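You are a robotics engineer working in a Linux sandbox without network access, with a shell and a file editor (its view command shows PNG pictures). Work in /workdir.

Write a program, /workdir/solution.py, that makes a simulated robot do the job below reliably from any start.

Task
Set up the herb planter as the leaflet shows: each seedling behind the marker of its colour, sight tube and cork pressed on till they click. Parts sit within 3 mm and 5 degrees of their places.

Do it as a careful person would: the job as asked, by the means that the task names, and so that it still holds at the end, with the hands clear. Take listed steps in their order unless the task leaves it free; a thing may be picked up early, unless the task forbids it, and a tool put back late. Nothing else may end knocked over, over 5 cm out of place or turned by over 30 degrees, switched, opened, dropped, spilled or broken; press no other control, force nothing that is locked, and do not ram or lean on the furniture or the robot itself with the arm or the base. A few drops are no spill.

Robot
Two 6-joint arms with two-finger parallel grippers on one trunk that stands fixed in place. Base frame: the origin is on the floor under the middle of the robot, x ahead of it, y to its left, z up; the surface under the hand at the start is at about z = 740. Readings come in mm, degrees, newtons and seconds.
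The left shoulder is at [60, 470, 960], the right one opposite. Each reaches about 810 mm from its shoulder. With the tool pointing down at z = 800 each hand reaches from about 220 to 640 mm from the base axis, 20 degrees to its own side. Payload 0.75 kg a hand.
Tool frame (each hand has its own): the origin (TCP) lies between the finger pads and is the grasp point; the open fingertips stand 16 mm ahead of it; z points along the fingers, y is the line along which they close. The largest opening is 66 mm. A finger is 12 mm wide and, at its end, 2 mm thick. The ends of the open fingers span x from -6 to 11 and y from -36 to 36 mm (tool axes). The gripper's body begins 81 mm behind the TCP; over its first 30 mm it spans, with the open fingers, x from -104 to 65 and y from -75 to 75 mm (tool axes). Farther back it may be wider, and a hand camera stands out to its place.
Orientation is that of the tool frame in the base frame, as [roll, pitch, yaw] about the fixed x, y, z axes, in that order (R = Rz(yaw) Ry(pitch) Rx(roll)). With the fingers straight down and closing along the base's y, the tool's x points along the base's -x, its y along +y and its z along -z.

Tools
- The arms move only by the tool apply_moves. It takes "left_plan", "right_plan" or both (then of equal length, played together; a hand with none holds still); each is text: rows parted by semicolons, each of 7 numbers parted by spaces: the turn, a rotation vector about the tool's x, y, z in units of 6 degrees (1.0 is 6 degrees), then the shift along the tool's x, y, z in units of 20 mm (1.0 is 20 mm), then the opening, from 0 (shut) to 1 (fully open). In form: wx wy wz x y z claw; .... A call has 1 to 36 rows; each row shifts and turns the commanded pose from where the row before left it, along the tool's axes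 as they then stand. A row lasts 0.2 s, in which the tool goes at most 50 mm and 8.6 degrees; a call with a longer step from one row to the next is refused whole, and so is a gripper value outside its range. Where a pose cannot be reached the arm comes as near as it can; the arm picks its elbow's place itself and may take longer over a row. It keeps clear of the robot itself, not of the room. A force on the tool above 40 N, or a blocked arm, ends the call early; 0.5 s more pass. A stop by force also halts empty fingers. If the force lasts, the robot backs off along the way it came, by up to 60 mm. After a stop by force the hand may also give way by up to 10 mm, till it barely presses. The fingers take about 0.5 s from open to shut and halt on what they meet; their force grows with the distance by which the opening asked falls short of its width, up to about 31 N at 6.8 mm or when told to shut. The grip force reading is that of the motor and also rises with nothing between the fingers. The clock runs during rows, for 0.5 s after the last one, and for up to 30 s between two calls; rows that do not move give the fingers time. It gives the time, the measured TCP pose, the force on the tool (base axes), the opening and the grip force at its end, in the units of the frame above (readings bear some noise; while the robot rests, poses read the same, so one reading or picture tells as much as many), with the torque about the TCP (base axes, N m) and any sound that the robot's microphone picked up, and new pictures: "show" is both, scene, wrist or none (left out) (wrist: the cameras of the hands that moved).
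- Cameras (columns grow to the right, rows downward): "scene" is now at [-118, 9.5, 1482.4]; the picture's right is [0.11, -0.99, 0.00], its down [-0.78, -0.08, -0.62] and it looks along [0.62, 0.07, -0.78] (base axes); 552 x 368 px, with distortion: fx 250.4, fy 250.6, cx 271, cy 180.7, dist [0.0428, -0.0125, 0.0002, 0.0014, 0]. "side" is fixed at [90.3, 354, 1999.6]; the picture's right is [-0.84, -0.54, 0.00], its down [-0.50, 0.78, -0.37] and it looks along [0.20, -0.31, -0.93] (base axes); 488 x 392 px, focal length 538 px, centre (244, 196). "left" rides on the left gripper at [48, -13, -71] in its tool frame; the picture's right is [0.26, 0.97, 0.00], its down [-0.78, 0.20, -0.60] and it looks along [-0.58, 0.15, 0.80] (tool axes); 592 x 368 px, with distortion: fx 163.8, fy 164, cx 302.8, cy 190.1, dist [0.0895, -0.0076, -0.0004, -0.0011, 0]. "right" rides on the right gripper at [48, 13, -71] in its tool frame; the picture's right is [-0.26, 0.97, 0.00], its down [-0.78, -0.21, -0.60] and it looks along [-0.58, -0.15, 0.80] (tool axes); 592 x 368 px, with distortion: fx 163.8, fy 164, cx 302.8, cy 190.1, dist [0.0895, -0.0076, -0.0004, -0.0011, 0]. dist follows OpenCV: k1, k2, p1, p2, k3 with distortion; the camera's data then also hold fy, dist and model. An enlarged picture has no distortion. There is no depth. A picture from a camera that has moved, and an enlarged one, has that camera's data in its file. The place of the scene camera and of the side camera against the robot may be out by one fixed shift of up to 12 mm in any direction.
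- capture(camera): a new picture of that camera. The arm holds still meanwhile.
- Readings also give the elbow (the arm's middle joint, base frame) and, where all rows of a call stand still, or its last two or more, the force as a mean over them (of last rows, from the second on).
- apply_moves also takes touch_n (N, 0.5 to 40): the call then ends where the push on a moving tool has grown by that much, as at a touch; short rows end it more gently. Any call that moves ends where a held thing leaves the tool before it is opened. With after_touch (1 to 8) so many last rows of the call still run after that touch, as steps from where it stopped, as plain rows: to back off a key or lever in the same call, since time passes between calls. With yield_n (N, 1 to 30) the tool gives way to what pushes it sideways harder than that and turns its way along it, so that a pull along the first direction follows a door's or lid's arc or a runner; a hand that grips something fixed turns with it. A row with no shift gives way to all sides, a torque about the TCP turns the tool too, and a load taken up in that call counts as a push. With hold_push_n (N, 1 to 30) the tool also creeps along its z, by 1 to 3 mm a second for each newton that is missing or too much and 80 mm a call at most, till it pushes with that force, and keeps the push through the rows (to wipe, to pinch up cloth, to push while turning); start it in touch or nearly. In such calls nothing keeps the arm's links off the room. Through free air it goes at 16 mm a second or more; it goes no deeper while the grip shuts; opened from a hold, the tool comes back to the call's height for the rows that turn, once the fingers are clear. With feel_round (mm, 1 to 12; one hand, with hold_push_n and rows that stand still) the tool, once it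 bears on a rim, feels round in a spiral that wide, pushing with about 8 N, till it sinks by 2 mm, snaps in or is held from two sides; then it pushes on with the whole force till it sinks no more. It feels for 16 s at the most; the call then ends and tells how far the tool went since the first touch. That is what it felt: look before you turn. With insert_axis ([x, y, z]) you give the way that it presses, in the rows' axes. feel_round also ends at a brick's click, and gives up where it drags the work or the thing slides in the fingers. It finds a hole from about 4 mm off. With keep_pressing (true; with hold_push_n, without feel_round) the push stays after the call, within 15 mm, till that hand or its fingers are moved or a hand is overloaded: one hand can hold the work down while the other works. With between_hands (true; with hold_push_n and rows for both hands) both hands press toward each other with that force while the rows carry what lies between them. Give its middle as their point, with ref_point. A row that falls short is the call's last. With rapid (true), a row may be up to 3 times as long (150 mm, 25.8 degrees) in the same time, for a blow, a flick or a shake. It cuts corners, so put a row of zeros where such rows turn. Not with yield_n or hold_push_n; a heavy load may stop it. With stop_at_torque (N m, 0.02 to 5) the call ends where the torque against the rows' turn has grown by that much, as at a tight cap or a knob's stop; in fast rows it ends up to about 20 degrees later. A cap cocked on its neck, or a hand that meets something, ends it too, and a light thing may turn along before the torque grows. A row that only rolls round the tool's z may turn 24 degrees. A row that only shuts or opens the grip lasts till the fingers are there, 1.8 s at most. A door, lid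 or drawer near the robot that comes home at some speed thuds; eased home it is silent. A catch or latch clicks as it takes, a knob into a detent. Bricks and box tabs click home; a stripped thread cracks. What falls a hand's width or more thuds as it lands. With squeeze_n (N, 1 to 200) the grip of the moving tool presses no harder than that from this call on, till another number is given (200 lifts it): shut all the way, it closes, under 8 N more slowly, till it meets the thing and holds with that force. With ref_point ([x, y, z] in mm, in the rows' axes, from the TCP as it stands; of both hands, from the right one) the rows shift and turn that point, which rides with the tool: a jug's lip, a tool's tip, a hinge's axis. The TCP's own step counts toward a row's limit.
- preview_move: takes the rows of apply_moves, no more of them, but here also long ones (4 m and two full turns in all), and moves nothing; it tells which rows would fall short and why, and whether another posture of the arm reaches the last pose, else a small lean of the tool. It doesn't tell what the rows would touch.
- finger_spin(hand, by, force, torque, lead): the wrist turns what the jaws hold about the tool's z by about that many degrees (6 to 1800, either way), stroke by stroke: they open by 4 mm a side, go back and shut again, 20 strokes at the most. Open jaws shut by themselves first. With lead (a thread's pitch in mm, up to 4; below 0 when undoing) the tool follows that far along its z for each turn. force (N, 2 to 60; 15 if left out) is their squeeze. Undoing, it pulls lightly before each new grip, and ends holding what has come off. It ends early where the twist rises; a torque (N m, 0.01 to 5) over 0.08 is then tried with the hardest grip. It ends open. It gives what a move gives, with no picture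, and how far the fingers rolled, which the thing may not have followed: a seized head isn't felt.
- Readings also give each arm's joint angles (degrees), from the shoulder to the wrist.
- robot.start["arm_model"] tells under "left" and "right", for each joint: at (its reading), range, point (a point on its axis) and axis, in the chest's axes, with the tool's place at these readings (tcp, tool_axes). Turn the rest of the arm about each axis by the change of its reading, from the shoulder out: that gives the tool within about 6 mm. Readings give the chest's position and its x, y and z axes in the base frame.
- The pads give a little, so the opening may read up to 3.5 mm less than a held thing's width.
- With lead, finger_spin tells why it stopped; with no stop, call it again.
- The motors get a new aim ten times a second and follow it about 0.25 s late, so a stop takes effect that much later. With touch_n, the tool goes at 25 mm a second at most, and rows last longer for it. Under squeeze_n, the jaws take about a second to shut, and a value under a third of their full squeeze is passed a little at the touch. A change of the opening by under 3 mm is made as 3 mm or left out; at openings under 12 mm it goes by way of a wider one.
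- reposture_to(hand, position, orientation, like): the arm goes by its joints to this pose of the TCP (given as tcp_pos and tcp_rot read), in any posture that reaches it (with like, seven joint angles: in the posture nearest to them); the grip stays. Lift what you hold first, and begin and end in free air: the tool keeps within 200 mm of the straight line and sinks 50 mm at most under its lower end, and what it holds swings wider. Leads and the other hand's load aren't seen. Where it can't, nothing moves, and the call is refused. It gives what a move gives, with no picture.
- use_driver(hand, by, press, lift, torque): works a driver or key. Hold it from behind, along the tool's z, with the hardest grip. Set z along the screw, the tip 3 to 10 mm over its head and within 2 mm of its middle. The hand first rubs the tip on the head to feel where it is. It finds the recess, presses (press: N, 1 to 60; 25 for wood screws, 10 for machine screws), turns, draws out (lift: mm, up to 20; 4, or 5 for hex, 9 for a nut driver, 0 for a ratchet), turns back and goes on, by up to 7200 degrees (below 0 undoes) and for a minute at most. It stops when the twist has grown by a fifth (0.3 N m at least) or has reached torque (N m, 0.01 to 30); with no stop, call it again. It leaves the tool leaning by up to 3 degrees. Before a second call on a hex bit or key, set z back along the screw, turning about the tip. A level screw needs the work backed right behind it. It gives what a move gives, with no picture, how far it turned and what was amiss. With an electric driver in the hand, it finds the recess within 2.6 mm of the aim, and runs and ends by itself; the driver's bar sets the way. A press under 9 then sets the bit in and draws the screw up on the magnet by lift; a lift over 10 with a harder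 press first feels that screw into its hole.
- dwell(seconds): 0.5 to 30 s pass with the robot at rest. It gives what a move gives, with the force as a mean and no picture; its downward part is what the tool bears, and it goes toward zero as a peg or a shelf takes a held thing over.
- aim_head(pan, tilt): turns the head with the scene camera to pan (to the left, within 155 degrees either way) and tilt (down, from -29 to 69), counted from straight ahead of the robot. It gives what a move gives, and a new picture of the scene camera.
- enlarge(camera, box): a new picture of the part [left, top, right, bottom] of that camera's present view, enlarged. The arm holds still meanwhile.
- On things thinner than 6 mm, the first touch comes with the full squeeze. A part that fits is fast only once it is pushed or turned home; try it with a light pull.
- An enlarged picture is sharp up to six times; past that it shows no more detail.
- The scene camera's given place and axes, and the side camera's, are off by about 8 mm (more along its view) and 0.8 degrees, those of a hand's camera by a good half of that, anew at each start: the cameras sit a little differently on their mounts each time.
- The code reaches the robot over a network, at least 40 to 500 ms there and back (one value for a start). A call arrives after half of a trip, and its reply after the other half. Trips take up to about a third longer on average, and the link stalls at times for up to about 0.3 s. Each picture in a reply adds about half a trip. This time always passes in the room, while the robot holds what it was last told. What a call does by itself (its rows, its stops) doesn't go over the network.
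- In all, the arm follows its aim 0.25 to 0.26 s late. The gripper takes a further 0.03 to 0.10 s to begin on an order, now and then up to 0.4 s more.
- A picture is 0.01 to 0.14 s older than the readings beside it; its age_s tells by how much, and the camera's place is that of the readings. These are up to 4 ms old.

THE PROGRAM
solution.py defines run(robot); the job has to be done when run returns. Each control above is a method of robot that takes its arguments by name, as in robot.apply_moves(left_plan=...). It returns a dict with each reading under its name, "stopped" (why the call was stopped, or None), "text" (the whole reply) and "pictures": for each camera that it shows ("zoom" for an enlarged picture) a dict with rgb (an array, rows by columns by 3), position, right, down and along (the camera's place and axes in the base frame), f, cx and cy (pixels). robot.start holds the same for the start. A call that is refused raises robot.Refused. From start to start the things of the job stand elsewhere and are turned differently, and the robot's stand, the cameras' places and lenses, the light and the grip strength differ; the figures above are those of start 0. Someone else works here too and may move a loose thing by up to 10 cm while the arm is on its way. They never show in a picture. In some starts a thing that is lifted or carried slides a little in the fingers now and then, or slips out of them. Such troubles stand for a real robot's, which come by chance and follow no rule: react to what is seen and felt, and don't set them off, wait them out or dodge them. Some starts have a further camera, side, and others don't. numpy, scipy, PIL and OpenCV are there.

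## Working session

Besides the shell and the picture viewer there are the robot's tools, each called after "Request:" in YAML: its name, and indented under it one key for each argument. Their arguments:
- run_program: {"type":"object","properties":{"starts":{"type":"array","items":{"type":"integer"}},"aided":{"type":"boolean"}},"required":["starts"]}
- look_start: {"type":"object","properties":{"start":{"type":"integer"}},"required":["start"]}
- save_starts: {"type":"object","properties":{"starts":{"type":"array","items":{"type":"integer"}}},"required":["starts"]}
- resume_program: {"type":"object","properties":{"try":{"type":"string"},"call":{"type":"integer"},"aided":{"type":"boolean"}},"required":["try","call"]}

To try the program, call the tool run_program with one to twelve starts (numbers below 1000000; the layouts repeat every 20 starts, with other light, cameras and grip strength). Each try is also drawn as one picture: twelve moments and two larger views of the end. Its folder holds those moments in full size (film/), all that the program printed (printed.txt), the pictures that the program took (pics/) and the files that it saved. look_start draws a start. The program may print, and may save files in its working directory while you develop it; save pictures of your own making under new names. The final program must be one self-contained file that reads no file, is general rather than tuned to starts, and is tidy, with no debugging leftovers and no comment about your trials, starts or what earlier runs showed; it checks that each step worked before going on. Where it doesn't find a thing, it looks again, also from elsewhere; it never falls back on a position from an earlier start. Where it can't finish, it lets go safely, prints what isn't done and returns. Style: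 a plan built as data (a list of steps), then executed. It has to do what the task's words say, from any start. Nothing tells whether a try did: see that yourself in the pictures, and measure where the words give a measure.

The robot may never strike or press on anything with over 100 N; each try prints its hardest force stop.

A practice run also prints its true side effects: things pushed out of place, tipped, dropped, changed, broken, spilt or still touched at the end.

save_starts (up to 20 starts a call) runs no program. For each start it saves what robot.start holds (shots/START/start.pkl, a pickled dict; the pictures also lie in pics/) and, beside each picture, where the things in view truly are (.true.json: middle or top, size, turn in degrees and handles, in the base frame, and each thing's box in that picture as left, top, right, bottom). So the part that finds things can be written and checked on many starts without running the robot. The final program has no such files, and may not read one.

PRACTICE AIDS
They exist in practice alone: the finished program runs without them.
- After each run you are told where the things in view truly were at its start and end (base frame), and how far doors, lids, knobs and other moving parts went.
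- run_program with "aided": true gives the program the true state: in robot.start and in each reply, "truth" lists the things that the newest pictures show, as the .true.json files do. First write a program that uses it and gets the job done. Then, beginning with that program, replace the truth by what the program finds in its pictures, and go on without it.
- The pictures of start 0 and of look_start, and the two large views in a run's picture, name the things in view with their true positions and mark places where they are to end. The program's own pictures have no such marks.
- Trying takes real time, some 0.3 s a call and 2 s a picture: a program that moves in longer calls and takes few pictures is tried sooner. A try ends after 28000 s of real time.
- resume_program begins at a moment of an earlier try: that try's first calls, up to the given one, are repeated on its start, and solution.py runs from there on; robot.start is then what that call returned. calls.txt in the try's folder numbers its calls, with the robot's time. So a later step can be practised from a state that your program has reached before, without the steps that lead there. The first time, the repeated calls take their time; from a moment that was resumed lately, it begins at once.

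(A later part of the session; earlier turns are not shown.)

Request:
run_program:
  starts: [140,143,146,148]
  aided: true

```text
start 140: the program ran to its end; ended at 1148 s after 487 calls; force stops 0; side effects: none; picture: runs/031_start140/film.png
truly, at the start (base frame, mm): level float middle [390.0, 195.0, 785.0], turned -90.0 degrees; bamboo deck middle [394.0, -5.0, 763.0], turned -90.0 degrees; slotted plant pot middle [305.0, 190.0, 771.0], turned -90.0 degrees; basil seedling middle [305.0, -123.0, 790.0], turned -90.0 degrees; basil marker middle [530.0, -210.0, 779.0], turned -90.0 degrees; slotted plant pot middle [305.0, 107.0, 771.0], turned -90.0 degrees; chives seedling middle [305.0, -193.0, 797.0], turned -90.0 degrees; chives marker middle [390.0, -210.0, 779.0], turned -90.0 degrees; slotted plant pot middle [305.0, 24.0, 771.0], turned -90.0 degrees; parsley seedling middle [305.0, -53.0, 787.0], turned -90.0 degrees; parsley marker middle [460.0, -210.0, 779.0], turned -90.0 degrees; clear sight tube middle [535.0, 195.0, 774.0], turned -90.0 degrees; cork stopper middle [465.0, 197.0, 765.0], turned -90.0 degrees; potting board middle [430.0, -5.0, 754.0], turned -90.0 degrees; knurled gland nut middle [333.0, -325.0, 747.0], turned -90.0 degrees; blue planter trough middle [503.0, -5.0, 777.0], turned -90.0 degrees
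truly, at the end (base frame, mm): level float middle [389.0, 191.0, 785.0], turned -92.0 degrees; bamboo deck middle [388.0, -9.0, 763.0], turned -92.0 degrees; slotted plant pot middle [304.0, 188.0, 771.0], turned -92.0 degrees; basil seedling middle [295.0, -125.0, 790.0], turned -92.0 degrees; basil marker middle [460.0, 12.0, 767.0], turned 89.0 degrees; slotted plant pot middle [302.0, 105.0, 771.0], turned -92.0 degrees; chives seedling middle [293.0, -195.0, 797.0], turned -92.0 degrees; chives marker middle [463.0, -13.0, 807.0], turned -86.0 degrees; slotted plant pot middle [300.0, 22.0, 771.0], turned -92.0 degrees; parsley seedling middle [297.0, -55.0, 787.0], turned -92.0 degrees; parsley marker middle [248.0, -409.0, 742.0], turned -129.0 degrees; clear sight tube middle [534.0, 187.0, 774.0], turned -91.0 degrees; cork stopper middle [464.0, 191.0, 765.0], turned -92.0 degrees; knurled gland nut middle [333.0, -325.0, 747.0], turned -90.0 degrees; green index cap middle [312.0, -502.0, 747.0], turned -90.0 degrees; knurled gland nut middle [402.0, -325.0, 747.0], turned -90.0 degrees

start 143: the program ran to its end; ended at 510 s after 212 calls; force stops 1, the hardest at 40 N; side effects: none; picture: runs/031_start143/film.png
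truly, at the start (base frame, mm): level float middle [390.0, 145.0, 785.0], turned -90.0 degrees; bamboo deck middle [394.0, -55.0, 763.0], turned -90.0 degrees; slotted plant pot middle [305.0, 140.0, 771.0], turned -90.0 degrees; basil seedling middle [305.0, -173.0, 790.0], turned -90.0 degrees; basil marker middle [530.0, -260.0, 779.0], turned -90.0 degrees; slotted plant pot middle [305.0, 57.0, 771.0], turned -90.0 degrees; chives seedling middle [305.0, -243.0, 797.0], turned -90.0 degrees; chives marker middle [390.0, -260.0, 779.0], turned -90.0 degrees; slotted plant pot middle [305.0, -26.0, 771.0], turned -90.0 degrees; parsley seedling middle [305.0, -103.0, 787.0], turned -90.0 degrees; parsley marker middle [460.0, -260.0, 779.0], turned -90.0 degrees; clear sight tube middle [535.0, 145.0, 774.0], turned -90.0 degrees; cork stopper middle [465.0, 147.0, 765.0], turned -90.0 degrees; potting board middle [430.0, -55.0, 754.0], turned -90.0 degrees; knurled gland nut middle [333.0, -375.0, 747.0], turned -90.0 degrees; knurled gland nut middle [402.0, -375.0, 747.0], turned -90.0 degrees
truly, at the end (base frame, mm): level float middle [390.0, 145.0, 785.0], turned -90.0 degrees; bamboo deck middle [394.0, -55.0, 763.0], turned -90.0 degrees; slotted plant pot middle [305.0, 140.0, 771.0], turned -90.0 degrees; basil seedling middle [305.0, -173.0, 790.0], turned -90.0 degrees; basil marker middle [538.0, -228.0, 776.0], turned -90.0 degrees; slotted plant pot middle [305.0, 57.0, 771.0], turned -90.0 degrees; chives seedling middle [305.0, -243.0, 797.0], turned -90.0 degrees; chives marker middle [467.0, -54.0, 807.0], turned -90.0 degrees; slotted plant pot middle [305.0, -26.0, 771.0], turned -90.0 degrees; parsley seedling middle [305.0, -103.0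, 787.0], turned -90.0 degrees; parsley marker middle [408.0, -125.0, 766.0], turned -90.0 degrees; clear sight tube middle [535.0, 145.0, 774.0], turned -90.0 degrees; cork stopper middle [465.0, 147.0, 765.0], turned -90.0 degrees; knurled gland nut middle [333.0, -375.0, 747.0], turned -90.0 degrees; knurled gland nut middle [402.0, -375.0, 747.0], turned -90.0 degrees; green index cap middle [312.0, -552.0, 747.0], turned -90.0 degrees

start 146: the program ran to its end; ended at 399 s after 154 calls; force stops 0; side effects: none; picture: runs/031_start146/film.png
truly, at the start (base frame, mm): level float middle [490.0, 245.0, 785.0], turned -90.0 degrees; bamboo deck middle [494.0, 45.0, 763.0], turned -90.0 degrees; slotted plant pot middle [405.0, 240.0, 771.0], turned -90.0 degrees; basil seedling middle [405.0, -73.0, 790.0], turned -90.0 degrees; basil marker middle [630.0, -160.0, 779.0], turned -90.0 degrees; slotted plant pot middle [405.0, 157.0, 771.0], turned -90.0 degrees; chives seedling middle [405.0, -143.0, 797.0], turned -90.0 degrees; chives marker middle [490.0, -160.0, 779.0], turned -90.0 degrees; slotted plant pot middle [405.0, 74.0, 771.0], turned -90.0 degrees; parsley seedling middle [405.0, -3.0, 787.0], turned -90.0 degrees; parsley marker middle [560.0, -160.0, 779.0], turned -90.0 degrees; clear sight tube middle [635.0, 245.0, 774.0], turned -90.0 degrees; cork stopper middle [565.0, 247.0, 765.0], turned -90.0 degrees; knurled gland nut middle [433.0, -275.0, 747.0], turned -90.0 degrees; knurled gland nut middle [502.0, -275.0, 747.0], turned -90.0 degrees; potting board middle [530.0, 45.0, 754.0], turned -90.0 degrees
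truly, at the end (base frame, mm): level float middle [490.0, 245.0, 785.0], turned -90.0 degrees; bamboo deck middle [494.0, 45.0, 763.0], turned -90.0 degrees; slotted plant pot middle [405.0, 240.0, 771.0], turned -90.0 degrees; basil seedling middle [405.0, -73.0, 790.0], turned -90.0 degrees; basil marker middle [513.0, -27.0, 772.0], turned 94.0 degrees; slotted plant pot middle [405.0, 157.0, 771.0], turned -90.0 degrees; chives seedling middle [405.0, -143.0, 797.0], turned -90.0 degrees; chives marker middle [490.0, -160.0, 779.0], turned -90.0 degrees; slotted plant pot middle [405.0, 74.0, 771.0], turned -90.0 degrees; parsley seedling middle [405.0, -3.0, 787.0], turned -90.0 degrees; parsley marker middle [588.0, -160.0, 770.0], turned -90.0 degrees; clear sight tube middle [635.0, 245.0, 774.0], turned -90.0 degrees; cork stopper middle [565.0, 247.0, 765.0], turned -90.0 degrees; green index cap middle [412.0, -452.0, 747.0], turned -90.0 degrees; red index cap middle [412.0, -512.0, 747.0], turned -90.0 degrees; knurled gland nut middle [433.0, -275.0, 747.0], turned -90.0 degrees

start 148: the program ran to its end; ended at 720 s after 253 calls; force stops 0; side effects: none; picture: runs/031_start148/film.png
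truly, at the start (base frame, mm): level float middle [440.0, 145.0, 785.0], turned -90.0 degrees; bamboo deck middle [444.0, -55.0, 763.0], turned -90.0 degrees; slotted plant pot middle [355.0, 140.0, 771.0], turned -90.0 degrees; basil seedling middle [355.0, -173.0, 790.0], turned -90.0 degrees; basil marker middle [580.0, -260.0, 779.0], turned -90.0 degrees; slotted plant pot middle [355.0, 57.0, 771.0], turned -90.0 degrees; chives seedling middle [355.0, -243.0, 797.0], turned -90.0 degrees; chives marker middle [440.0, -260.0, 779.0], turned -90.0 degrees; slotted plant pot middle [355.0, -26.0, 771.0], turned -90.0 degrees; parsley seedling middle [355.0, -103.0, 787.0], turned -90.0 degrees; parsley marker middle [510.0, -260.0, 779.0], turned -90.0 degrees; clear sight tube middle [585.0, 145.0, 774.0], turned -90.0 degrees; cork stopper middle [515.0, 147.0, 765.0], turned -90.0 degrees; potting board middle [480.0, -55.0, 754.0], turned -90.0 degrees; blue planter trough middle [553.0, -55.0, 777.0], turned -90.0 degrees; knurled gland nut middle [383.0, -375.0, 747.0], turned -90.0 degrees
truly, at the end (base frame, mm): level float middle [440.0, 145.0, 785.0], turned -90.0 degrees; bamboo deck middle [444.0, -55.0, 763.0], turned -90.0 degrees; slotted plant pot middle [355.0, 140.0, 771.0], turned -90.0 degrees; basil seedling middle [355.0, -173.0, 790.0], turned -90.0 degrees; basil marker middle [560.0, -89.0, 771.0], turned -90.0 degrees; slotted plant pot middle [355.0, 57.0, 771.0], turned -90.0 degrees; chives seedling middle [355.0, -243.0, 797.0], turned -90.0 degrees; chives marker middle [515.0, -56.0, 807.0], turned -90.0 degrees; slotted plant pot middle [355.0, -26.0, 771.0], turned -90.0 degrees; parsley seedling middle [355.0, -103.0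, 787.0], turned -90.0 degrees; parsley marker middle [550.0, -171.0, 774.0], turned 84.0 degrees; clear sight tube middle [585.0, 145.0, 774.0], turned -90.0 degrees; cork stopper middle [515.0, 147.0, 765.0], turned -90.0 degrees; knurled gland nut middle [383.0, -375.0, 747.0], turned -90.0 degrees; knurled gland nut middle [452.0, -375.0, 747.0], turned -90.0 degrees; green index cap middle [362.0, -552.0, 747.0], turned -90.0 degrees
```

```bash
cd /workdir && N=45 W=200 dev/tr '031*'
```

```text
== 031_start140
#7 survey missing [] 
#34 FORCED DROP at row 1 of 18
#34 SLIP basil marker at [ 556.7 -209. 830.6] from [ 555.5 -213.3 752. ] ['travel', 'arrive', 'put'] F [-0.4 -1.1 -3.1]
Trouble: the basil marker has slipped out of the right hand
#40 search basil marker [(np.float64(0.64), 90), (np.float64(0.41), 0), (np.float64(0.38), 90), (np.float64(0.38), 0)]
#40 survey missing ['basil marker'] 
 TILTED basil marker [502.0, -210.0, 770.0] -90.0 90
#40 SCOUT basil marker
#44 search basil marker [(np.float64(0.97), 104), (np.float64(0.96), 138), (np.float64(0.78), 122), (np.float64(0.73), 94)]
#44 SCOUTED basil marker [ 527.3 -212.5 772.6] lean 104 toward -179 roll 4 trough [535.7 -7.8 752. ]
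#44 GRASP right h-180 t30 pad [-3.9 0. 43. ] width 36.0
Trouble: the right hand cannot reach that far
#142 search chives seedling [(np.float64(1.0), 0), (np.float64(0.96), 0), (np.float64(0.0), 0), (np.float64(0.0), 0)]
#142 search chives marker [(np.float64(0.97), 0), (np.float64(0.0), 0), (np.float64(0.0), 0), (np.float64(0.0), 0)]
#142 search parsley marker [(np.float64(1.0), 0), (np.float64(0.0), 0), (np.float64(0.0), 0), (np.float64(0.0), 0)]
Trouble: the basil marker does not sit in its place
#225 search basil marker [(np.float64(0.68), 90), (np.float64(0.53), 0), (np.float64(0.47), 90), (np.float64(0.4), 0)]
 TILTED basil marker [461.0, 13.0, 767.0] 89.0 68
Trouble: the chives marker seems to have been moved
#232 search basil marker [(np.float64(0.67), 90), (np.float64(0.45), 0), (np.float64(0.42), 0), (np.float64(0.42), 0)]
#236 search basil marker [(np.float64(0.76), 27), (np.float64(0.66), 14), (np.float64(0.59), 158), (np.float64(0.53), 148)]
#236 SCOUTED basil marker [500.5 19.9 762.9] lean 27 toward 165 roll -3 trough [536.5 -1.3 752. ]
#236 DISLODGE basil marker [500.5 19.9 762.9] lean 27 toward 165 roll -3
Trouble: no hand can get at the basil marker
#241 search basil marker [(np.float64(0.71), 90), (np.float64(0.45), 0), (np.float64(0.45), 0), (np.float64(0.4), 0)]
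#245 search basil marker [(np.float64(1.0), 49), (np.float64(0.93), 126), (np.float64(0.89), 112), (np.float64(0.87), 139)]
#245 SCOUTED basil marker [ 535. -185.1 775. ] lean 49 toward 111 roll -11 trough [536.5 -1.3 752. ]
#245 GRASP right h101 t13 pad [-5.9 0. 43. ] width 36.0
Trouble: the right camera does not show the basil marker where it was
#257 search basil marker [(np.float64(0.58), 90), (np.float64(0.45), 90), (np.float64(0.44), 0), (np.float64(0.42), 0)]
#261 search basil marker [(np.float64(0.5), 99), (np.float64(0.48), 169), (np.float64(0.44), 109), (np.float64(0.43), 143)]
#265 search basil marker [(np.float64(0.55), 155), (np.float64(0.46), 90), (np.float64(0.41), 169), (np.float64(0.33), 90)]
#269 search basil marker [(np.float64(0.89), 122), (np.float64(0.84), 129), (np.float64(0.72), 151), (np.float64(0.58), 137)]
#269 SCOUTED basil marker [ 524.7 -164.8 767.4] lean 122 toward 10 roll -51 trough [536.5 -1.2 752. ]
#269 DISLODGE basil marker [ 524.7 -164.8 767.4] lean 122 toward 10 roll -51
#274 search basil marker [(np.float64(0.63), 90), (np.float64(0.45), 0), (np.float64(0.42), 0), (np.float64(0.41), 0)]
#278 search basil marker [(np.float64(0.33), 90), (np.float64(0.31), 155), (np.float64(0.29), 144), (np.float64(0.27), 86)]
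#282 search basil marker [(np.float64(0.64), 127), (np.float64(0.64), 90), (np.float64(0.51), 168), (np.float64(0.51), 147)]
#286 search basil marker [(np.float64(0.71), 90), (np.float64(0.66), 151), (np.float64(0.58), 120), (np.float64(0.54), 90)]
#286 SCOUTED basil marker [514.8 15.8 758. ] lean 90 toward 119 roll -0 trough [536.5 -1.3 752. ]
#286 GRASP left h119 t25 pad [-5. 0. 43.] width 36.0
Trouble: the left camera does not show the basil marker where it was
#294 search basil marker [(np.float64(0.57), 90), (np.float64(0.53), 90), (np.float64(0.47), 0), (np.float64(0.43), 0)]
#298 search basil marker [(np.float64(0.77), 5), (np.float64(0.55), 154), (np.float64(0.52), 143), (np.float64(0.52), 119)]
#298 SCOUTED basil marker [495.5 23.7 754.9] lean 5 toward -41 roll 3 trough [539. -3.6 752. ]
== 031_start143
#7 survey missing [] 
#35 FORCED DROP at row 6 of 17
#35 SLIP basil marker at [ 524.8 -122.1 830.8] from [ 526.2 -269.4 752. ] ['travel', 'arrive', 'put'] F [-3.5 -3.4 0. ]
Trouble: the basil marker has slipped out of the right hand
#41 search basil marker [(np.float64(0.9), 90), (np.float64(0.59), 90), (np.float64(0.52), 90), (np.float64(0.51), 0)]
 TILTED basil marker [537.0, -228.0, 776.0] -90.0 40
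 MAPPED basil marker [ 554.4 -250. 754. ] lean 90 toward -54 trough [506.9 -63.9 752. ]
#41 DISLODGE basil marker [ 554.4 -250. 754. ] lean 90 toward -54 roll -0
Trouble: no hand can get at the basil marker
 MAPPED basil marker [ 554.5 -249.9 754. ] lean 90 toward -54 trough [507. -63.9 752. ]
#44 DISLODGE basil marker [ 554.5 -249.9 754. ] lean 90 toward -54 roll -0
 MAPPED basil marker [ 554.4 -249.7 754. ] lean 90 toward -54 trough [506.9 -63.9 752. ]
#47 DISLODGE basil marker [ 554.4 -249.7 754. ] lean 90 toward -54 roll -0
 MAPPED basil marker [ 554.6 -249.8 754. ] lean 90 toward -55 trough [506.9 -63.9 752. ]
#50 DISLODGE basil marker [ 554.6 -249.8 754. ] lean 90 toward -55 roll -0
 MAPPED basil marker [ 554.5 -249.7 754. ] lean 90 toward -55 trough [506.9 -63.9 752. ]
#53 DISLODGE basil marker [ 554.5 -249.7 754. ] lean 90 toward -55 roll -0
 MAPPED basil marker [ 554.4 -249.7 754. ] lean 90 toward -55 trough [507. -63.9 752. ]
#56 DISLODGE basil marker [ 554.4 -249.7 754. ] lean 90 toward -55 roll -0
 MAPPED basil marker [ 554.4 -249.9 754. ] lean 90 toward -54 trough [507. -63.9 752. ]
#59 DISLODGE basil marker [ 554.4 -249.9 754. ] lean 90 toward -54 roll -0
 MAPPED basil marker [ 554.4 -249.8 754. ] lean 90 toward -54 trough [507. -63.9 752. ]
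#62 DISLODGE basil marker [ 554.4 -249.8 754. ] lean 90 toward -54 roll -0
#62 STEP FAILED basil marker
 MAPPED basil marker [ 554.4 -249.7 754. ] lean 90 toward -55 trough [506.9 -63.9 752. ]
#80 FORCED DROP at row 8 of 16
#80 SLIP chives marker at [ 462.9 -104.8 833.1] from [ 384.2 -267.9 752. ] ['travel', 'arrive', 'put'] F [-4.6 -4. -0.3]
Trouble: the chives marker has slipped out of the right hand
#86 search chives marker [(np.float64(0.76), 0), (np.float64(0.5), 90), (np.float64(0.5), 0), (np.float64(0.0), 90)]
 MAPPED basil marker [ 554.4 -249.8 754. ] lean 90 toward -55 trough [506.9 -63.9 752. ]
 #106 ['stops so far: 1, the hardest at 40 N', 'stopped in row 4 (right hand): the force on the tool passed its limit at 40 N (the readings are from after the stop); the commanded pose is now the meas
Trouble: stopped in row 4 (right hand): the force on the tool passed its limit at 40 N (the readings are from after the stop); the commanded pose is now the measured one
 #107 ['stops so far: 1, the hardest at 40 N']
 TILTED basil marker [538.0, -228.0, 776.0] -90.0 40
 MAPPED basil marker [ 554.5 -249.6 754. ] lean 90 toward -55 trough [507.8 -63.3 752. ]
#170 FORCED DROP at row 11 of 12
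#170 SLIP parsley marker at [ 467. -132.3 807.9] from [ 455. -268.8 752. ] ['travel', 'arrive', 'put'] F [0.1 0.6 0.9]
Trouble: the parsley marker has slipped out of the right hand
#176 search parsley marker [(np.float64(0.52), 0), (np.float64(0.38), 0), (np.float64(0.37), 0), (np.float64(0.31), 0)]
#176 survey missing ['parsley marker'] 
 TILTED parsley marker [408.0, -125.0, 766.0] -90.0 118
 MAPPED basil marker [ 554.4 -249.5 754. ] lean 90 toward -55 trough [507.8 -63.3 752. ]
#176 SCOUT parsley marker
#180 search parsley marker [(np.float64(0.93), 93), (np.float64(0.92), 92), (np.float64(0.92), 92), (np.float64(0.92), 36)]
#180 SCOUTED parsley marker [ 404.4 -133.5 760.8] lean 93 toward 178 roll 4 trough [507.8 -63.3 752. ]
== 031_start146
#7 survey missing [] 
#35 FORCED DROP at row 10 of 13
#35 SLIP basil marker at [573.9 -8. 805. ] from [ 643. -141.4 752. ] ['travel', 'arrive', 'put'] F [-4. -4.7 2.3]
Trouble: the basil marker has slipped out of the right hand
#41 search basil marker [(np.float64(0.91), 90), (np.float64(0.79), 90), (np.float64(0.61), 0), (np.float64(0.55), 0)]
 TILTED basil marker [513.0, -27.0, 772.0] 94.0 109
 MAPPED basil marker [545.9 -9.3 754. ] lean 90 toward -166 trough [618.5 63.8 752. ]
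#41 DISLODGE basil marker [545.9 -9.3 754. ] lean 90 toward -166 roll -0
Trouble: no hand can get at the basil marker
 MAPPED basil marker [545.8 -9.3 754. ] lean 90 toward -166 trough [618.4 63.8 752. ]
#44 DISLODGE basil marker [545.8 -9.3 754. ] lean 90 toward -166 roll -0
 MAPPED basil marker [545.9 -9.3 754. ] lean 90 toward -166 trough [618.4 63.8 752. ]
 MAPPED basil marker [545.8 -9.3 754. ] lean 90 toward -166 trough [618.5 63.8 752. ]
#62 STEP FAILED basil marker
Trouble: no hand can bring the chives marker to its place
 MAPPED basil marker [545.7 -9.3 754. ] lean 90 toward -166 trough [618.5 63.8 752. ]
 MAPPED basil marker [545.9 -9.3 754. ] lean 90 toward -166 trough [618.5 63.7 752. ]
#89 STEP FAILED chives marker
#108 FORCED DROP at row 2 of 13
#108 SLIP parsley marker at [ 579.7 -120.3 830.6] from [ 573.5 -142.8 752. ] ['travel', 'arrive', 'put'] F [-5.2 -3.7 0.3]
Trouble: the parsley marker has slipped out of the right hand
#114 search parsley marker [(np.float64(0.52), 90), (np.float64(0.5), 0), (np.float64(0.5), 0), (np.float64(0.49), 90)]
#114 survey missing ['parsley marker'] 
 TILTED parsley marker [588.0, -160.0, 770.0] -90.0 90
 MAPPED basil marker [546. -9.3 754. ] lean 90 toward -166 trough [618.4 63.8 752. ]
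#114 SCOUT parsley marker
#118 search parsley marker [(np.float64(0.54), 0), (np.float64(0.49), 0), (np.float64(0.31), 90), (np.float64(0.0), 134)]
#122 search parsley marker [(np.float64(0.9), 98), (np.float64(0.54), 0), (np.float64(0.0), 152), (np.float64(0.0), 149)]
#122 SCOUTED parsley marker [ 622.6 -502.7 767.5] lean 98 toward -81 roll -52 trough [618.4 63.8 752. ]
#122 DISLODGE parsley marker [ 622.6 -502.7 767.5] lean 98 toward -81 roll -52
Trouble: no hand can get at the parsley marker
#127 survey missing [] parsley m 0.00
 MAPPED parsley marker [ 622.6 -502.7 767.5] lean 98 toward -81 trough [618.4 63.8 752. ]
 MAPPED parsley marker [ 622.6 -502.7 767.5] lean 98 toward -81 trough [618.5 63.8 752. ]
#145 STEP FAILED parsley marker
 MAPPED basil marker [545.8 -9.4 754. ] lean 90 toward -166 trough [618.4 63.8 752. ]
Not done: float, deck, sight tube, cork, basil pot, chives pot, parsley pot, parsley seedling, basil seedling, chives seedling, basil marker, chives marker, parsley marker
#154 END real 547s cpu 268s
== 031_start148
#7 survey missing [] 
#35 FORCED DROP at row 11 of 15
 #35 ['heard: thud']
#35 SLIP basil marker at [518.3 -66.7 807.6] from [ 581.9 -269.8 752. ] ['travel', 'arrive', 'put'] F [-2.7 -2.3 1.6]
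Trouble: the basil marker has slipped out of the right hand
#41 search basil marker [(np.float64(0.54), 90), (np.float64(0.54), 0), (np.float64(0.51), 0), (np.float64(0.4), 90)]
#41 survey missing ['basil marker'] 
 TILTED basil marker [560.0, -89.0, 771.0] -90.0 70
#41 SCOUT basil marker
#45 search basil marker [(np.float64(0.96), 66), (np.float64(0.84), 19), (np.float64(0.82), 12), (np.float64(0.81), 13)]
#45 SCOUTED basil marker [ 566.8 -100.4 763.4] lean 66 toward -3 roll -2 trough [561.8 -64.3 752. ]
#45 DISLODGE basil marker [ 566.8 -100.4 763.4] lean 66 toward -3 roll -2
Trouble: no hand can get at the basil marker
 MAPPED basil marker [569.8 -99.1 763.4] lean 66 toward -4 trough [561.7 -64.3 752. ]
#50 DISLODGE basil marker [569.8 -99.1 763.4] lean 66 toward -4 roll -2
 MAPPED basil marker [569.7 -99. 763.4] lean 66 toward -4 trough [561.8 -64.3 752. ]
#53 DISLODGE basil marker [569.7 -99. 763.4] lean 66 toward -4 roll -2
 MAPPED basil marker [569.9 -99. 763.4] lean 66 toward -4 trough [561.8 -64.3 752. ]
#56 DISLODGE basil marker [569.9 -99. 763.4] lean 66 toward -4 roll -2
 MAPPED basil marker [569.8 -99. 763.4] lean 66 toward -5 trough [561.7 -64.3 752. ]
#59 DISLODGE basil marker [569.8 -99. 763.4] lean 66 toward -5 roll -2
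 MAPPED basil marker [570. -99. 763.4] lean 66 toward -5 trough [561.8 -64.3 752. ]
#62 DISLODGE basil marker [570. -99. 763.4] lean 66 toward -5 roll -2
 MAPPED basil marker [569.6 -99. 763.4] lean 66 toward -4 trough [561.8 -64.3 752. ]
#65 DISLODGE basil marker [569.6 -99. 763.4] lean 66 toward -4 roll -2
 MAPPED basil marker [570.1 -99. 763.4] lean 66 toward -5 trough [561.8 -64.3 752. ]
#68 DISLODGE basil marker [570.1 -99. 763.4] lean 66 toward -5 roll -2
#68 STEP FAILED basil marker
 MAPPED basil marker [569.8 -99. 763.4] lean 66 toward -4 trough [561.7 -64.3 752. ]
#87 FORCED DROP at row 5 of 17
#87 SLIP chives marker at [ 500.2 -184.1 834.3] from [ 440.9 -269.5 752. ] ['travel', 'arrive', 'put'] F [-3.4 -2.5 0.2]
Trouble: the chives marker has slipped out of the right hand
#93 search chives marker [(np.float64(0.52), 0), (np.float64(0.0), 90), (np.float64(0.0), 90), (np.float64(0.0), 90)]
#93 survey missing ['chives marker'] 
#93 SCOUT chives marker
#97 search chives marker [(np.float64(0.91), 8), (np.float64(0.69), 92), (np.float64(0.64), 109), (np.float64(0.64), 31)]
#97 SCOUTED chives marker [ 459.2 -251.9 798.9] lean 8 toward 95 roll -8 trough [561.7 -64.3 752. ]
#97 GRASP right h-3 t23 pad [ 0. 0. 41.8] width 36.0
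#151 FORCED DROP at row 10 of 12
#151 SLIP parsley marker at [ 518. -132.8 806.9] from [ 511.3 -269.7 752. ] ['travel', 'arrive', 'put'] F [-0.2 -0.1 1.7]
Trouble: the parsley marker has slipped out of the right hand
#157 search parsley marker [(np.float64(0.67), 0), (np.float64(0.58), 0), (np.float64(0.53), 0), (np.float64(0.52), 90)]
#157 survey missing [] parsley m 0.61
 TILTED parsley marker [550.0, -171.0, 774.0] 84.0 68
 MAPPED basil marker [569.1 -99. 763.4] lean 66 toward -4 trough [561.6 -64.3 752. ]
```

```bash
cd /workdir && for d in runs/0*; do f=$d/dev.txt; [ -f $f ] || f=$d/printed.txt; if ! grep -q "FORCED DROP" $f; then grep -H "slipped out\|SLIP" $f | sed 's/  */ /g' | cut -c1-190 | head -3; fi; done; ls runs | cut -d_ -f1 | uniq -c | tr '\n' ' '
```

```text
runs/018_start0/printed.txt: raise Trouble(f'the {self.part.name} has slipped out of the {self.side} hand')
runs/018_start0/printed.txt:<run_path>.Trouble: the chives seedling has slipped out of the right hand
runs/023_start6/dev.txt:chives marker: the chives marker has slipped out of the right hand
runs/027_start106/dev.txt:basil marker: the basil marker has slipped out of the left hand
runs/027_start108/dev.txt:deck: the deck has slipped out of the left hand
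runs/027_start110/dev.txt:deck: the deck has slipped out of the left hand
runs/028_start126/dev.txt:Trouble: the deck has slipped out of the left hand
runs/028_start126/dev.txt:Trouble: the deck has slipped out of the left hand
runs/028_start126/dev.txt:Trouble: the chives marker has slipped out of the right hand
      1 001       1 003       1 004       3 005       3 006       2 007       4 008       1 009       1 010       1 011       1 012       1 013       1 014       1 015       1 016       3 017       4 018       1 019       1 020       2 021       2 022       6 023       4 024       1 025       1 026       4 027       6 028      12 029       8 030       4 031 
```

```bash
cd /workdir && cat src/30_vision.py
```

```text
# ---------------------------------------------------------------------------------- vision

# Shares of a thing's edges that a picture has to show.
FAINT, SHOWN, FOUND, SURE = 0.45, 0.6, 0.66, 0.8


class View:
    """One picture with its lens. mount is the camera's pose in the frame that bears it.

    drift is how that frame has moved since the first of the pictures that are fitted together.
    """

    def __init__(self, picture, mount=None):
        self.rgb = np.asarray(picture['rgb'])[:, :, :3].astype(np.float32)
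        self.size = np.array(self.rgb.shape[1::-1])
        self.focal = np.array([picture['f'], picture.get('fy') or picture['f']], float)
        self.centre = np.array([picture['cx'], picture['cy']], float) - 0.5
        self.dist = np.zeros(5) if picture.get('dist') is None else np.array(picture['dist'], float)
        left, _, right = np.linalg.svd(np.c_[picture['right'], picture['down'], picture['along']])
        self.given = pose(picture['position'], left @ right)
        self.mount, self.drift = np.eye(4) if mount is None else mount, np.eye(4)

    def project(self, points):
        points = carry(inverse(self.mount), points)
        depth = np.maximum(points[..., 2], 1e-3)
        x, y = points[..., 0] / depth, points[..., 1] / depth
        k1, k2, p1, p2, k3 = self.dist
        rr = np.minimum(x * x + y * y, 5.0)
        gain = 1 + rr * (k1 + rr * (k2 + rr * k3))
        bent = np.stack([x * gain + 2 * p1 * x * y + p2 * (rr + 2 * x * x),
                         y * gain + p1 * (rr + 2 * y * y) + 2 * p2 * x * y], axis=-1)
        return bent * self.focal + self.centre

    def slopes(self, points):
        """How the pixels of points move with the points: an array of 2 x 3 matrices."""
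        pixels = self.project(points)
        return np.stack([(self.project(points + 0.01 * way) - pixels) / 0.01
                         for way in np.eye(3)], axis=-1)

    def shows(self, points, margin=4.0):
        pixels = self.project(points)
        return ((pixels > margin) & (pixels < self.size - 1 - margin)).all(axis=-1) \
            & (unit(points - self.mount[:3, 3]) @ self.mount[:3, 2] > 0.4)

    def sample(self, pixels, image=None):
        """The picture's values at an array of pixels (rows by columns by 2)."""
        pixels, image = pixels.astype(np.float32), self.rgb if image is None else image
        return np.hstack([cv2.remap(image, part, None, cv2.INTER_LINEAR,
                                    borderMode=cv2.BORDER_REPLICATE)
                          for part in np.array_split(pixels, pixels.shape[1] // 30000 + 1, 1)])


class Body:
    """A shape in a fit. Its pose is in the world, or in the bearer's frame if it rides along.

    slack holds how far the pose may be off (3 shifts, 3 turns about the pivot); a body without
    it is fixed. A body moves along with each of its bases. One that is not used only hides others.
    """

    def __init__(self, shape, frame, slack=None, rides=False, used=True, pivot=(0, 0, 0)):
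        self.shape, self.pose, self.pivot = shape, frame, pose(pivot)
        self.start = frame @ self.pivot
        self.slack = None if slack is None else np.array(slack, float)
        self.rides, self.used, self.bases = rides, used, []
        self.seen, self.support = 0, 0.0

    def shows(self, share=FAINT):
        """Whether the last fit found that share of the body's edges, as far as they are in view."""
        return self.seen <= 12 or self.support > share

    def before(self, bearer):
        return self.pose if self.rides else inverse(bearer) @ self.pose

    def way_back(self):
        return step_between(self.pose @ self.pivot, self.start)


def trace(bodies, bearer, eye, rays, ground):
    """The distance, stuff and normal of what each ray meets first, in the bearer's frame."""
    depth, stuff = np.full(len(rays), np.inf), np.full(len(rays), STUFF[ground])
    normal = np.zeros((len(rays), 3))
    for body in bodies:
        frame = body.before(bearer)
        t, kind, facing = body.shape.trace(carry(inverse(frame), eye), rays @ frame[:3, :3])
        first = t < depth
        depth[first], stuff[first] = t[first], kind[first]
        normal[first] = facing[first] @ frame[:3, :3].T
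    return depth, stuff, normal * -np.sign((normal * rays).sum(axis=1, keepdims=True))


def likeness(got, sides, leeway):
    """How well the tints on the two sides of edges agree with the stuffs expected there."""
    wanted = tint(TONES[sides])[:, :, None]
    sheen = tint(TONES[STUFF['board']]) - wanted
    share = (((got - wanted) * sheen).sum(axis=-1, keepdims=True)
             / ((sheen ** 2).sum(axis=-1, keepdims=True) + 1e-3)).clip(-0.5, 0.75)
    wanted = wanted + GLOSS[sides][:, :, None, None] * share * sheen
    change = wanted[1] - wanted[0]
    error = np.linalg.norm(got[1] - got[0] - change, axis=-1)
    return np.exp(-0.5 * (error / (0.13 + 0.4 * np.linalg.norm(change, axis=-1))) ** 2
                  - 0.5 * ((got - wanted) ** 2).sum(axis=(0, 3)) / leeway ** 2)


class Probes:
    """The visible edge points of the bodies in one view, and the colour steps found across them."""

    SPACING = 3.0
    CHOICES = 4

    def __init__(self, view, bearer, bodies, ground='table'):
        self.view, eye, bearer = view, view.mount[:3, 3], bearer @ view.drift
        rows = [np.zeros((0, 11))]
        for index, body in enumerate(bodies):
            frame = body.before(bearer)
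            curves = body.shape.edges(carry(inverse(frame), eye)) if body.used else []
            if not curves:
                continue
            local, tangent = (np.vstack(part) for part in zip(*curves))
            number = np.repeat(np.arange(len(curves)), [len(curve[0]) for curve in curves])
            points = carry(frame, local)
            steps = np.linalg.norm(np.diff(view.project(points), axis=0, prepend=0), axis=1)
            run = np.cumsum(steps.clip(0, self.SPACING)) // self.SPACING
            keep = view.shows(points) & (np.diff(run, prepend=-1) > 0)
            rows.append(np.c_[local, points, tangent @ frame[:3, :3].T,
                              0 * number + index, number][keep])
        rows = np.vstack(rows)
        points, tangent = rows[:, 3:6], rows[:, 6:9]
        length = np.linalg.norm(points - eye, axis=1)
        across = unit(np.cross(points - eye, tangent))
        slopes = view.slopes(points)
        normal = unit(np.einsum('nij,nj->ni', slopes, tangent))[:, ::-1] * (1, -1)
        gain = np.einsum('ni,nij,nj->n', normal, slopes, across)
        normal *= np.sign(gain)[:, None]
        pixel_wide = across / np.maximum(np.abs(gain), 1e-3)[:, None]
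        offsets = (0, -1.3, 1.3, -4, 4)
        rays = unit(np.vstack([points - eye + k * pixel_wide for k in offsets]))
        depth, stuff, facing = (part.reshape(len(offsets), len(rows), *part.shape[1:])
                                for part in trace(bodies, bearer, eye, rays, ground))
        front = depth < length - 1.5
        keep = ~front[0] | (~(front[1] & front[2]) & (np.abs(depth[0] - length) < 6))
        keep &= (stuff != STUFF['unknown']).all(axis=0)
        keep &= (stuff[1] != stuff[2]) | ((facing[1] * facing[2]).sum(axis=1) < 0.8) \
            | (np.abs(np.minimum(depth[1], 1e4) - np.minimum(depth[2], 1e4)) > 12)
        self.local, self.sides = rows[keep, :3], stuff[1:3, keep]
        self.body, self.edge = rows[keep, 9].astype(int), (rows[keep, 9:] @ (1000, 1)).astype(int)
        self.say = np.bincount(self.edge)[self.edge].clip(3) ** -0.5
        self.normal, self.pixel = normal[keep], view.project(points[keep])
        self.gain = np.abs(gain[keep])
        self.found, self.merit = np.zeros((2, len(self.pixel), self.CHOICES))

    def search(self, reach):
        """Finds the colour steps within reach pixels, and rates them by the colours expected."""
        if not len(self.pixel):
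            return
        run = np.arange(-reach - 3.5, reach + 3.6, 0.5)
        line = self.pixel[:, None] + run[:, None] * self.normal[:, None]
        along = self.normal[:, None, ::-1] * (1, -1)
        rgb = sum(self.view.sample(line + k * along) for k in (-1.2, 0, 1.2)) / 3
        rgb = cv2.GaussianBlur(rgb, (7, 1), 1.0)
        tone = tones(rgb)
        merit = likeness(tint(np.stack([tone[:, 1:-9], tone[:, 9:-1]])), self.sides, 0.4)
        strength = np.linalg.norm(tone[:, 6:-4] - tone[:, 4:-6], axis=-1)
        merit *= strength ** 2 / (strength ** 2 + 0.09 ** 2)
        rise = np.linalg.norm(rgb[:, 6:-4] - rgb[:, 4:-6], axis=-1)
        low, peak, high = rise[:, :-2], rise[:, 1:-1], rise[:, 2:]
        merit = merit[:, 1:-1] * ((peak >= low) & (peak > high))
        place = run[6:-6] + 0.25 * (high - low) / np.maximum(2 * peak - low - high, 1e-6)
        best = np.argsort(-merit, axis=1)[:, :self.CHOICES]
        self.merit = np.take_along_axis(merit, best, axis=1)
        self.found = np.where(self.merit > 0, np.take_along_axis(place, best, axis=1), 0.0)

    def match(self, moved, blur, some=slice(None)):
        """Each probe's way to its likeliest step and its trust, were the model moved so far."""
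        miss = self.found[some] - moved[..., None]
        weight = self.merit[some] * np.exp(-0.5 * (miss / blur) ** 2)
        total = weight.sum(axis=-1)
        return (weight * miss).sum(axis=-1) / (total + 1e-9), total / (total + 0.15)

    def weights(self, trust, scale):
        """The probes' weights. Those on one edge share its errors, so they count as few."""
        shared = np.bincount(self.edge, trust)[self.edge] / 2.5
        return trust / (0.2 * scale + shared * ((0.15 * self.gain) ** 2 + (0.15 * scale) ** 2))

    def slopes(self, bearer, bodies, loose):
        """How the probes move across their edges with each unknown, and how far they have moved."""
        rows, bearer = np.zeros((len(self.pixel), 6 + 6 * len(loose))), bearer @ self.view.drift
        outer, points = np.zeros((2, len(self.pixel), 3))
        for index in np.unique(self.body):
            mine = self.body == index
            outer[mine] = carry(bodies[index].pose, self.local[mine])
            points[mine] = carry(bodies[index].before(bearer), self.local[mine])
        moved = ((self.view.project(points) - self.pixel) * self.normal).sum(axis=1)
        pulls = np.einsum('ni,nij->nj', self.normal, self.view.slopes(points))
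        for index in np.unique(self.body):
            body, mine = bodies[index], self.body == index
            pull = pulls[mine] if body.rides else pulls[mine] @ bearer[:3, :3].T

            def about(frame):
                return np.c_[pull, np.radians(np.cross(outer[mine] - frame[:3, 3], pull))]

            if not body.rides:
                rows[mine, :6] = -about(bearer)
            for number, mover in enumerate(loose, 1):
                if mover is body or mover in body.bases:
                    rows[mine, 6 * number:6 * number + 6] = about(mover.pose @ mover.pivot)
        return rows, moved

    def best_guess(self, rows, moved, slack, reach):
        """The step of six unknowns, among random ones within their slack, that most edges favour."""
        some = np.flatnonzero(rows.any(axis=1))
        some = some[::len(some) // 300 + 1]
        random, best = np.random.default_rng(0), np.zeros(6)
        for width in (1.2, 0.5, 0.25) if len(some) else ():
            steps = best + np.vstack([np.zeros(6), random.normal(size=(700, 6))]) * slack * width
            blur = max(1.2, reach * width / 7)
            trust = self.match(moved[some] + steps @ rows[some].T, blur, some)[1]
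            cost = ((steps / np.maximum(slack, 1e-3)) ** 2).sum(axis=1)
            best = steps[np.argmax(np.average(trust, 1, self.say[some]) - 0.003 * cost)]
        return best


class Fit:
    """Fits the pose of a camera's bearer, and of the bodies that have slack, to pictures."""

    def __init__(self, bearer, slack, bodies):
        self.start, self.bearer, self.bodies = bearer, bearer, bodies
        self.loose = [body for body in bodies if body.slack is not None]
        self.slacks = np.array([slack] + [body.slack for body in self.loose], float).clip(1e-3)
        self.doubt, self.support = np.diag(self.slacks[0] ** 2), 0.0

    def way_back(self):
        """The steps that lead each pose back to where it started."""
        return np.array([step_between(self.bearer, self.start)]
                        + [body.way_back() for body in self.loose])

    def nudge(self, steps):
        self.bearer = nudged(self.bearer, steps[0])
        for mover, step in zip(self.loose, steps[1:]):
            change = nudged(mover.pose @ mover.pivot, step) @ inverse(mover.pose @ mover.pivot)
            mover.pose = change @ mover.pose
            for body in self.bodies:
                if mover in body.bases:
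                    body.pose, body.start = change @ body.pose, change @ body.start

    def run(self, views, reaches):
        """Runs a round for each of the reaches, which are search ranges in the first view's pixels.

        A first reach of 7 or more begins with a wide search. Each body is told the share of its
        edges that the views show.
        """
        scales = [min(view.focal[0] / views[0].focal[0], 3.0) for view in views]
        for number, reach in enumerate(reaches):
            probes = [Probes(view, self.bearer, self.bodies) for view in views]
            for probe, scale in zip(probes, scales):
                probe.search(np.ceil(reach * scale))
            if number == 0 and reach >= 7:
                self._leap(probes[0], reach)
            for blur in np.geomspace(min(reach / 2.5, 3.0), max(reach / 12, 0.7), 4):
                self._improve(probes, scales, blur)
        return self

    def _leap(self, probe, reach):
        for index in np.flatnonzero(self.slacks.max(axis=1) > 1):
            rows, moved = probe.slopes(self.bearer, self.bodies, self.loose)
            steps = np.zeros(self.slacks.shape)
            steps[index] = probe.best_guess(rows[:, 6 * index:6 * index + 6], moved,
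                                            self.slacks[index], reach)
            self.nudge(steps)

    def _improve(self, probes, scales, blur):
        matrix = np.diag(self.slacks.ravel() ** -2)
        vector, tally = matrix @ self.way_back().ravel(), np.zeros((len(self.bodies), 3))
        for probe, scale in zip(probes, scales):
            rows, moved = probe.slopes(self.bearer, self.bodies, self.loose)
            miss, trust = probe.match(moved, blur * np.sqrt(scale))
            weight = probe.weights(trust, scale)
            matrix += rows.T @ (rows * weight[:, None])
            vector += rows.T @ (miss * weight)
            np.add.at(tally, probe.body, np.c_[trust >= 0, probe.say, probe.say * (trust > 0.45)])
        self.nudge(np.linalg.solve(matrix, vector).reshape(-1, 6))
        self.doubt = np.linalg.inv(matrix)[:6, :6]
        for body, (seen, total, found) in zip(self.bodies, tally):
            body.seen, body.support = int(seen), found / max(total, 1e-3)
        _, total, found = tally[[not body.rides for body in self.bodies]].sum(axis=0)
        self.support = found / max(total, 5)


def scan(view, camera, shape, attitudes, places, step, each=40):
    """Poses of a shape, best first, whose outline shows the right colours in the view.

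    Each of the attitudes (poses about the origin) is tried at each of the places, step mm apart,
    and gives that many poses.
    """
    middle, found = places.mean(axis=0), []
    wide = 0.8 * step * view.focal[0] / norm(middle - (camera @ view.mount)[:3, 3])
    tints = tint(tones(cv2.GaussianBlur(view.rgb, (0, 0), 0.4 * wide)))
    for attitude in attitudes:
        probes = Probes(view, camera, [Body(shape, pose(middle) @ attitude)], 'board')
        outline = np.flatnonzero(probes.sides[0] != probes.sides[1])
        spots = places
        for count, kept in ((9, len(places) // 30 + 40), (60, each)) if len(outline) else ():
            some = outline[np.linspace(0, len(outline) - 1, count).astype(int)]
            pixels = view.project(carry(inverse(camera),
                                        carry(attitude, probes.local[some])[:, None] + spots))
            got = np.stack([view.sample(pixels + k * probes.normal[some, None], tints)
                            for k in (-wide, wide)])
            contrast = ((got[1] - got[0]) ** 2).sum(axis=-1)
            score = (likeness(got, probes.sides[:, some], 0.25)
                     * contrast / (contrast + 0.05 ** 2)).mean(axis=0)
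            order = np.argsort(-score)[:kept]
            spots, score = spots[order], score[order]
        found += [(value, pose(spot) @ attitude) for value, spot in zip(score, spots)]
    return sorted(found, key=lambda entry: -entry[0])


def patches(view, camera, bodies, colour):
    """The largest patches of a colour that the bodies do not explain, in an enlarged view.

    Each comes as a view that shows nothing else, and as points just before what lies behind it.
    """
    eye, seen = view.mount[:3, 3], tint(tones(view.rgb[::2, ::2]))
    pixels = np.dstack(np.meshgrid(*(np.arange(0, size, 2) for size in view.size)))
    rays = np.insert((pixels - view.centre) / view.focal, 2, 1, axis=2) @ view.mount[:3, :3].T
    rays = unit(rays).reshape(-1, 3)
    depth, behind, _ = trace(bodies, camera, eye, rays, 'table')
    eye, rays = carry(camera, eye), rays @ camera[:3, :3].T
    points = eye + rays * (np.minimum(depth, (TABLE - eye[2]) / rays[:, 2]) - 10)[:, None]
    usual, modelled = tint(TONES[behind]).reshape(seen.shape), behind != STUFF['unknown']
    seen -= np.median((seen - usual).reshape(-1, 3)[modelled], axis=0)
    odds = np.linalg.norm(seen - usual, axis=2) \
        - np.linalg.norm(seen - tint(TONES[STUFF[colour]]), axis=2)
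    mask = ((odds > 0.1) & modelled.reshape(odds.shape)).astype(np.uint8)
    labels = cv2.connectedComponents(cv2.morphologyEx(mask, cv2.MORPH_OPEN, np.ones((3, 3))))[1]
    for label in 1 + np.argsort(-np.bincount(labels.ravel())[1:])[:2]:
        blank, patch = copy(view), labels == label
        blank.rgb = cv2.resize(np.float32(np.where(patch[..., None], COLOURS[colour],
                                                   COLOURS['board'])), view.size.tolist())
        yield blank, points[patch.ravel()][::patch.sum() // 150 + 1]


# The straight edges of a finger's outline, with y counted from its tip's inner face.
FINGER_EDGES = [((-4.0, 0.4, 12.7), (-23.9, 5.9, -43.4), 24),
                ((7.3, 3.8, 13.8), (12.6, 14.2, -11.0), 14),
                ((-0.9, 0.1, 16.0), (5.0, 0.1, 16.0), 5)]


def finger_points(points, gap):
    """Points of one finger, as they lie on each of the two at this opening."""
    return [(np.asarray(points, float) + (0, gap / 2, 0)) * (1, sign, 1) for sign in (1, -1)]


def find_mount(given, shots):
    """The hand camera's pose in the tool frame, from the dark outline of the fingers.

    Each shot is a view and the fingers' opening in it. Also returns how sharp the outline is.
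    """
    line = np.vstack([np.linspace(a, b, count) for a, b, count in FINGER_EDGES])
    ahead = np.vstack([np.tile(np.subtract(b, a), (count, 1)) for a, b, count in FINGER_EDGES])
    brights = [cv2.GaussianBlur(view.rgb.max(axis=2), (0, 0), 0.8) for view, _ in shots]

    def outline(step, offset=0.0):
        pixels = []
        for view, gap in shots:
            view.mount = nudged(given, step)
            pixels.append(view.project(np.vstack(finger_points(line + offset, gap))))
        return np.array(pixels)

    def across(pixels, run):
        return np.array([view.sample(points[:, None] + run[:, None] * normal[:, None], bright)
                         for (view, _), bright, points, normal
                         in zip(shots, brights, pixels, normals)])

    step = np.zeros(6)
    normals = unit(outline(step, 0.01 * ahead) - outline(step))[..., ::-1] * (1, -1)
    normals *= np.sign(((outline(step) - outline(step, (6, 3, -5) - line)) * normals).sum(
        axis=-1, keepdims=True))
    shifts, score = np.mgrid[-16:16.1:1.0, -12:12.1:1.0, -18:18.1:1.5].reshape(3, -1).T, 0
    for (view, gap), bright, normal in zip(shots, brights, normals):
        pixels = view.project(np.vstack(finger_points(line, gap)) - shifts[:, None])
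        outside, inside = (tones(view.sample(pixels + k * normal, bright)) for k in (3, -3))
        score = score + (outside - inside).clip(-0.3, 0.5).mean(axis=1)
    step[:3] = shifts[score.argmax()]
    prior = 1 / np.array([7, 7, 7, 0.35, 0.35, 0.35]) ** 2
    for reach in (6, 4, 3, 3, 3):
        pixels, run = outline(step), np.arange(-reach, reach + 0.01, 0.25)
        level = across(pixels, run).reshape(-1, len(run))
        rise = (level[:, 4:] - level[:, :-4]) * np.exp(-0.5 * (run[2:-2] / reach) ** 2)
        miss = run[2:-2][rise.argmax(axis=1)]
        weight = (rise.max(axis=1) / 15).clip(0, 1) / (1 + (miss * 5 / reach) ** 2)
        rows = np.array([((outline(step + 0.01 * way) - pixels) * normals).sum(axis=-1).ravel()
                         for way in np.eye(6)]).T / 0.01
        step = step + np.linalg.solve(
            rows.T @ (rows * weight[:, None]) / len(shots) + np.diag(prior),
            rows.T @ (miss * weight) / len(shots) - prior * step)
    return nudged(given, step), np.percentile(weight.reshape(-1, len(line)).mean(axis=0), 25)


def finger_masks(gap):
    """Rough solids round the fingers, which hide what lies behind them."""
    blade = [(x, y, 16.5) for x in (-3.3, 7.4) for y in (-0.2, 3.2)] \
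        + [(x, y, -50) for x in (-27, 19) for y in (6.0, 30)]
    bulge = [(x, y, z) for x, z in ((8, -34), (28, -48), (28, -58), (-28, -80), (15, -80))
             for y in (5.5, 35 - 0.4 * abs(x))]
    shape = Shape()
    for points in finger_points(blade, gap) + finger_points(bulge, gap):
        shape.hull('unknown', points)
    return Body(shape, np.eye(4), rides=True, used=False)
```

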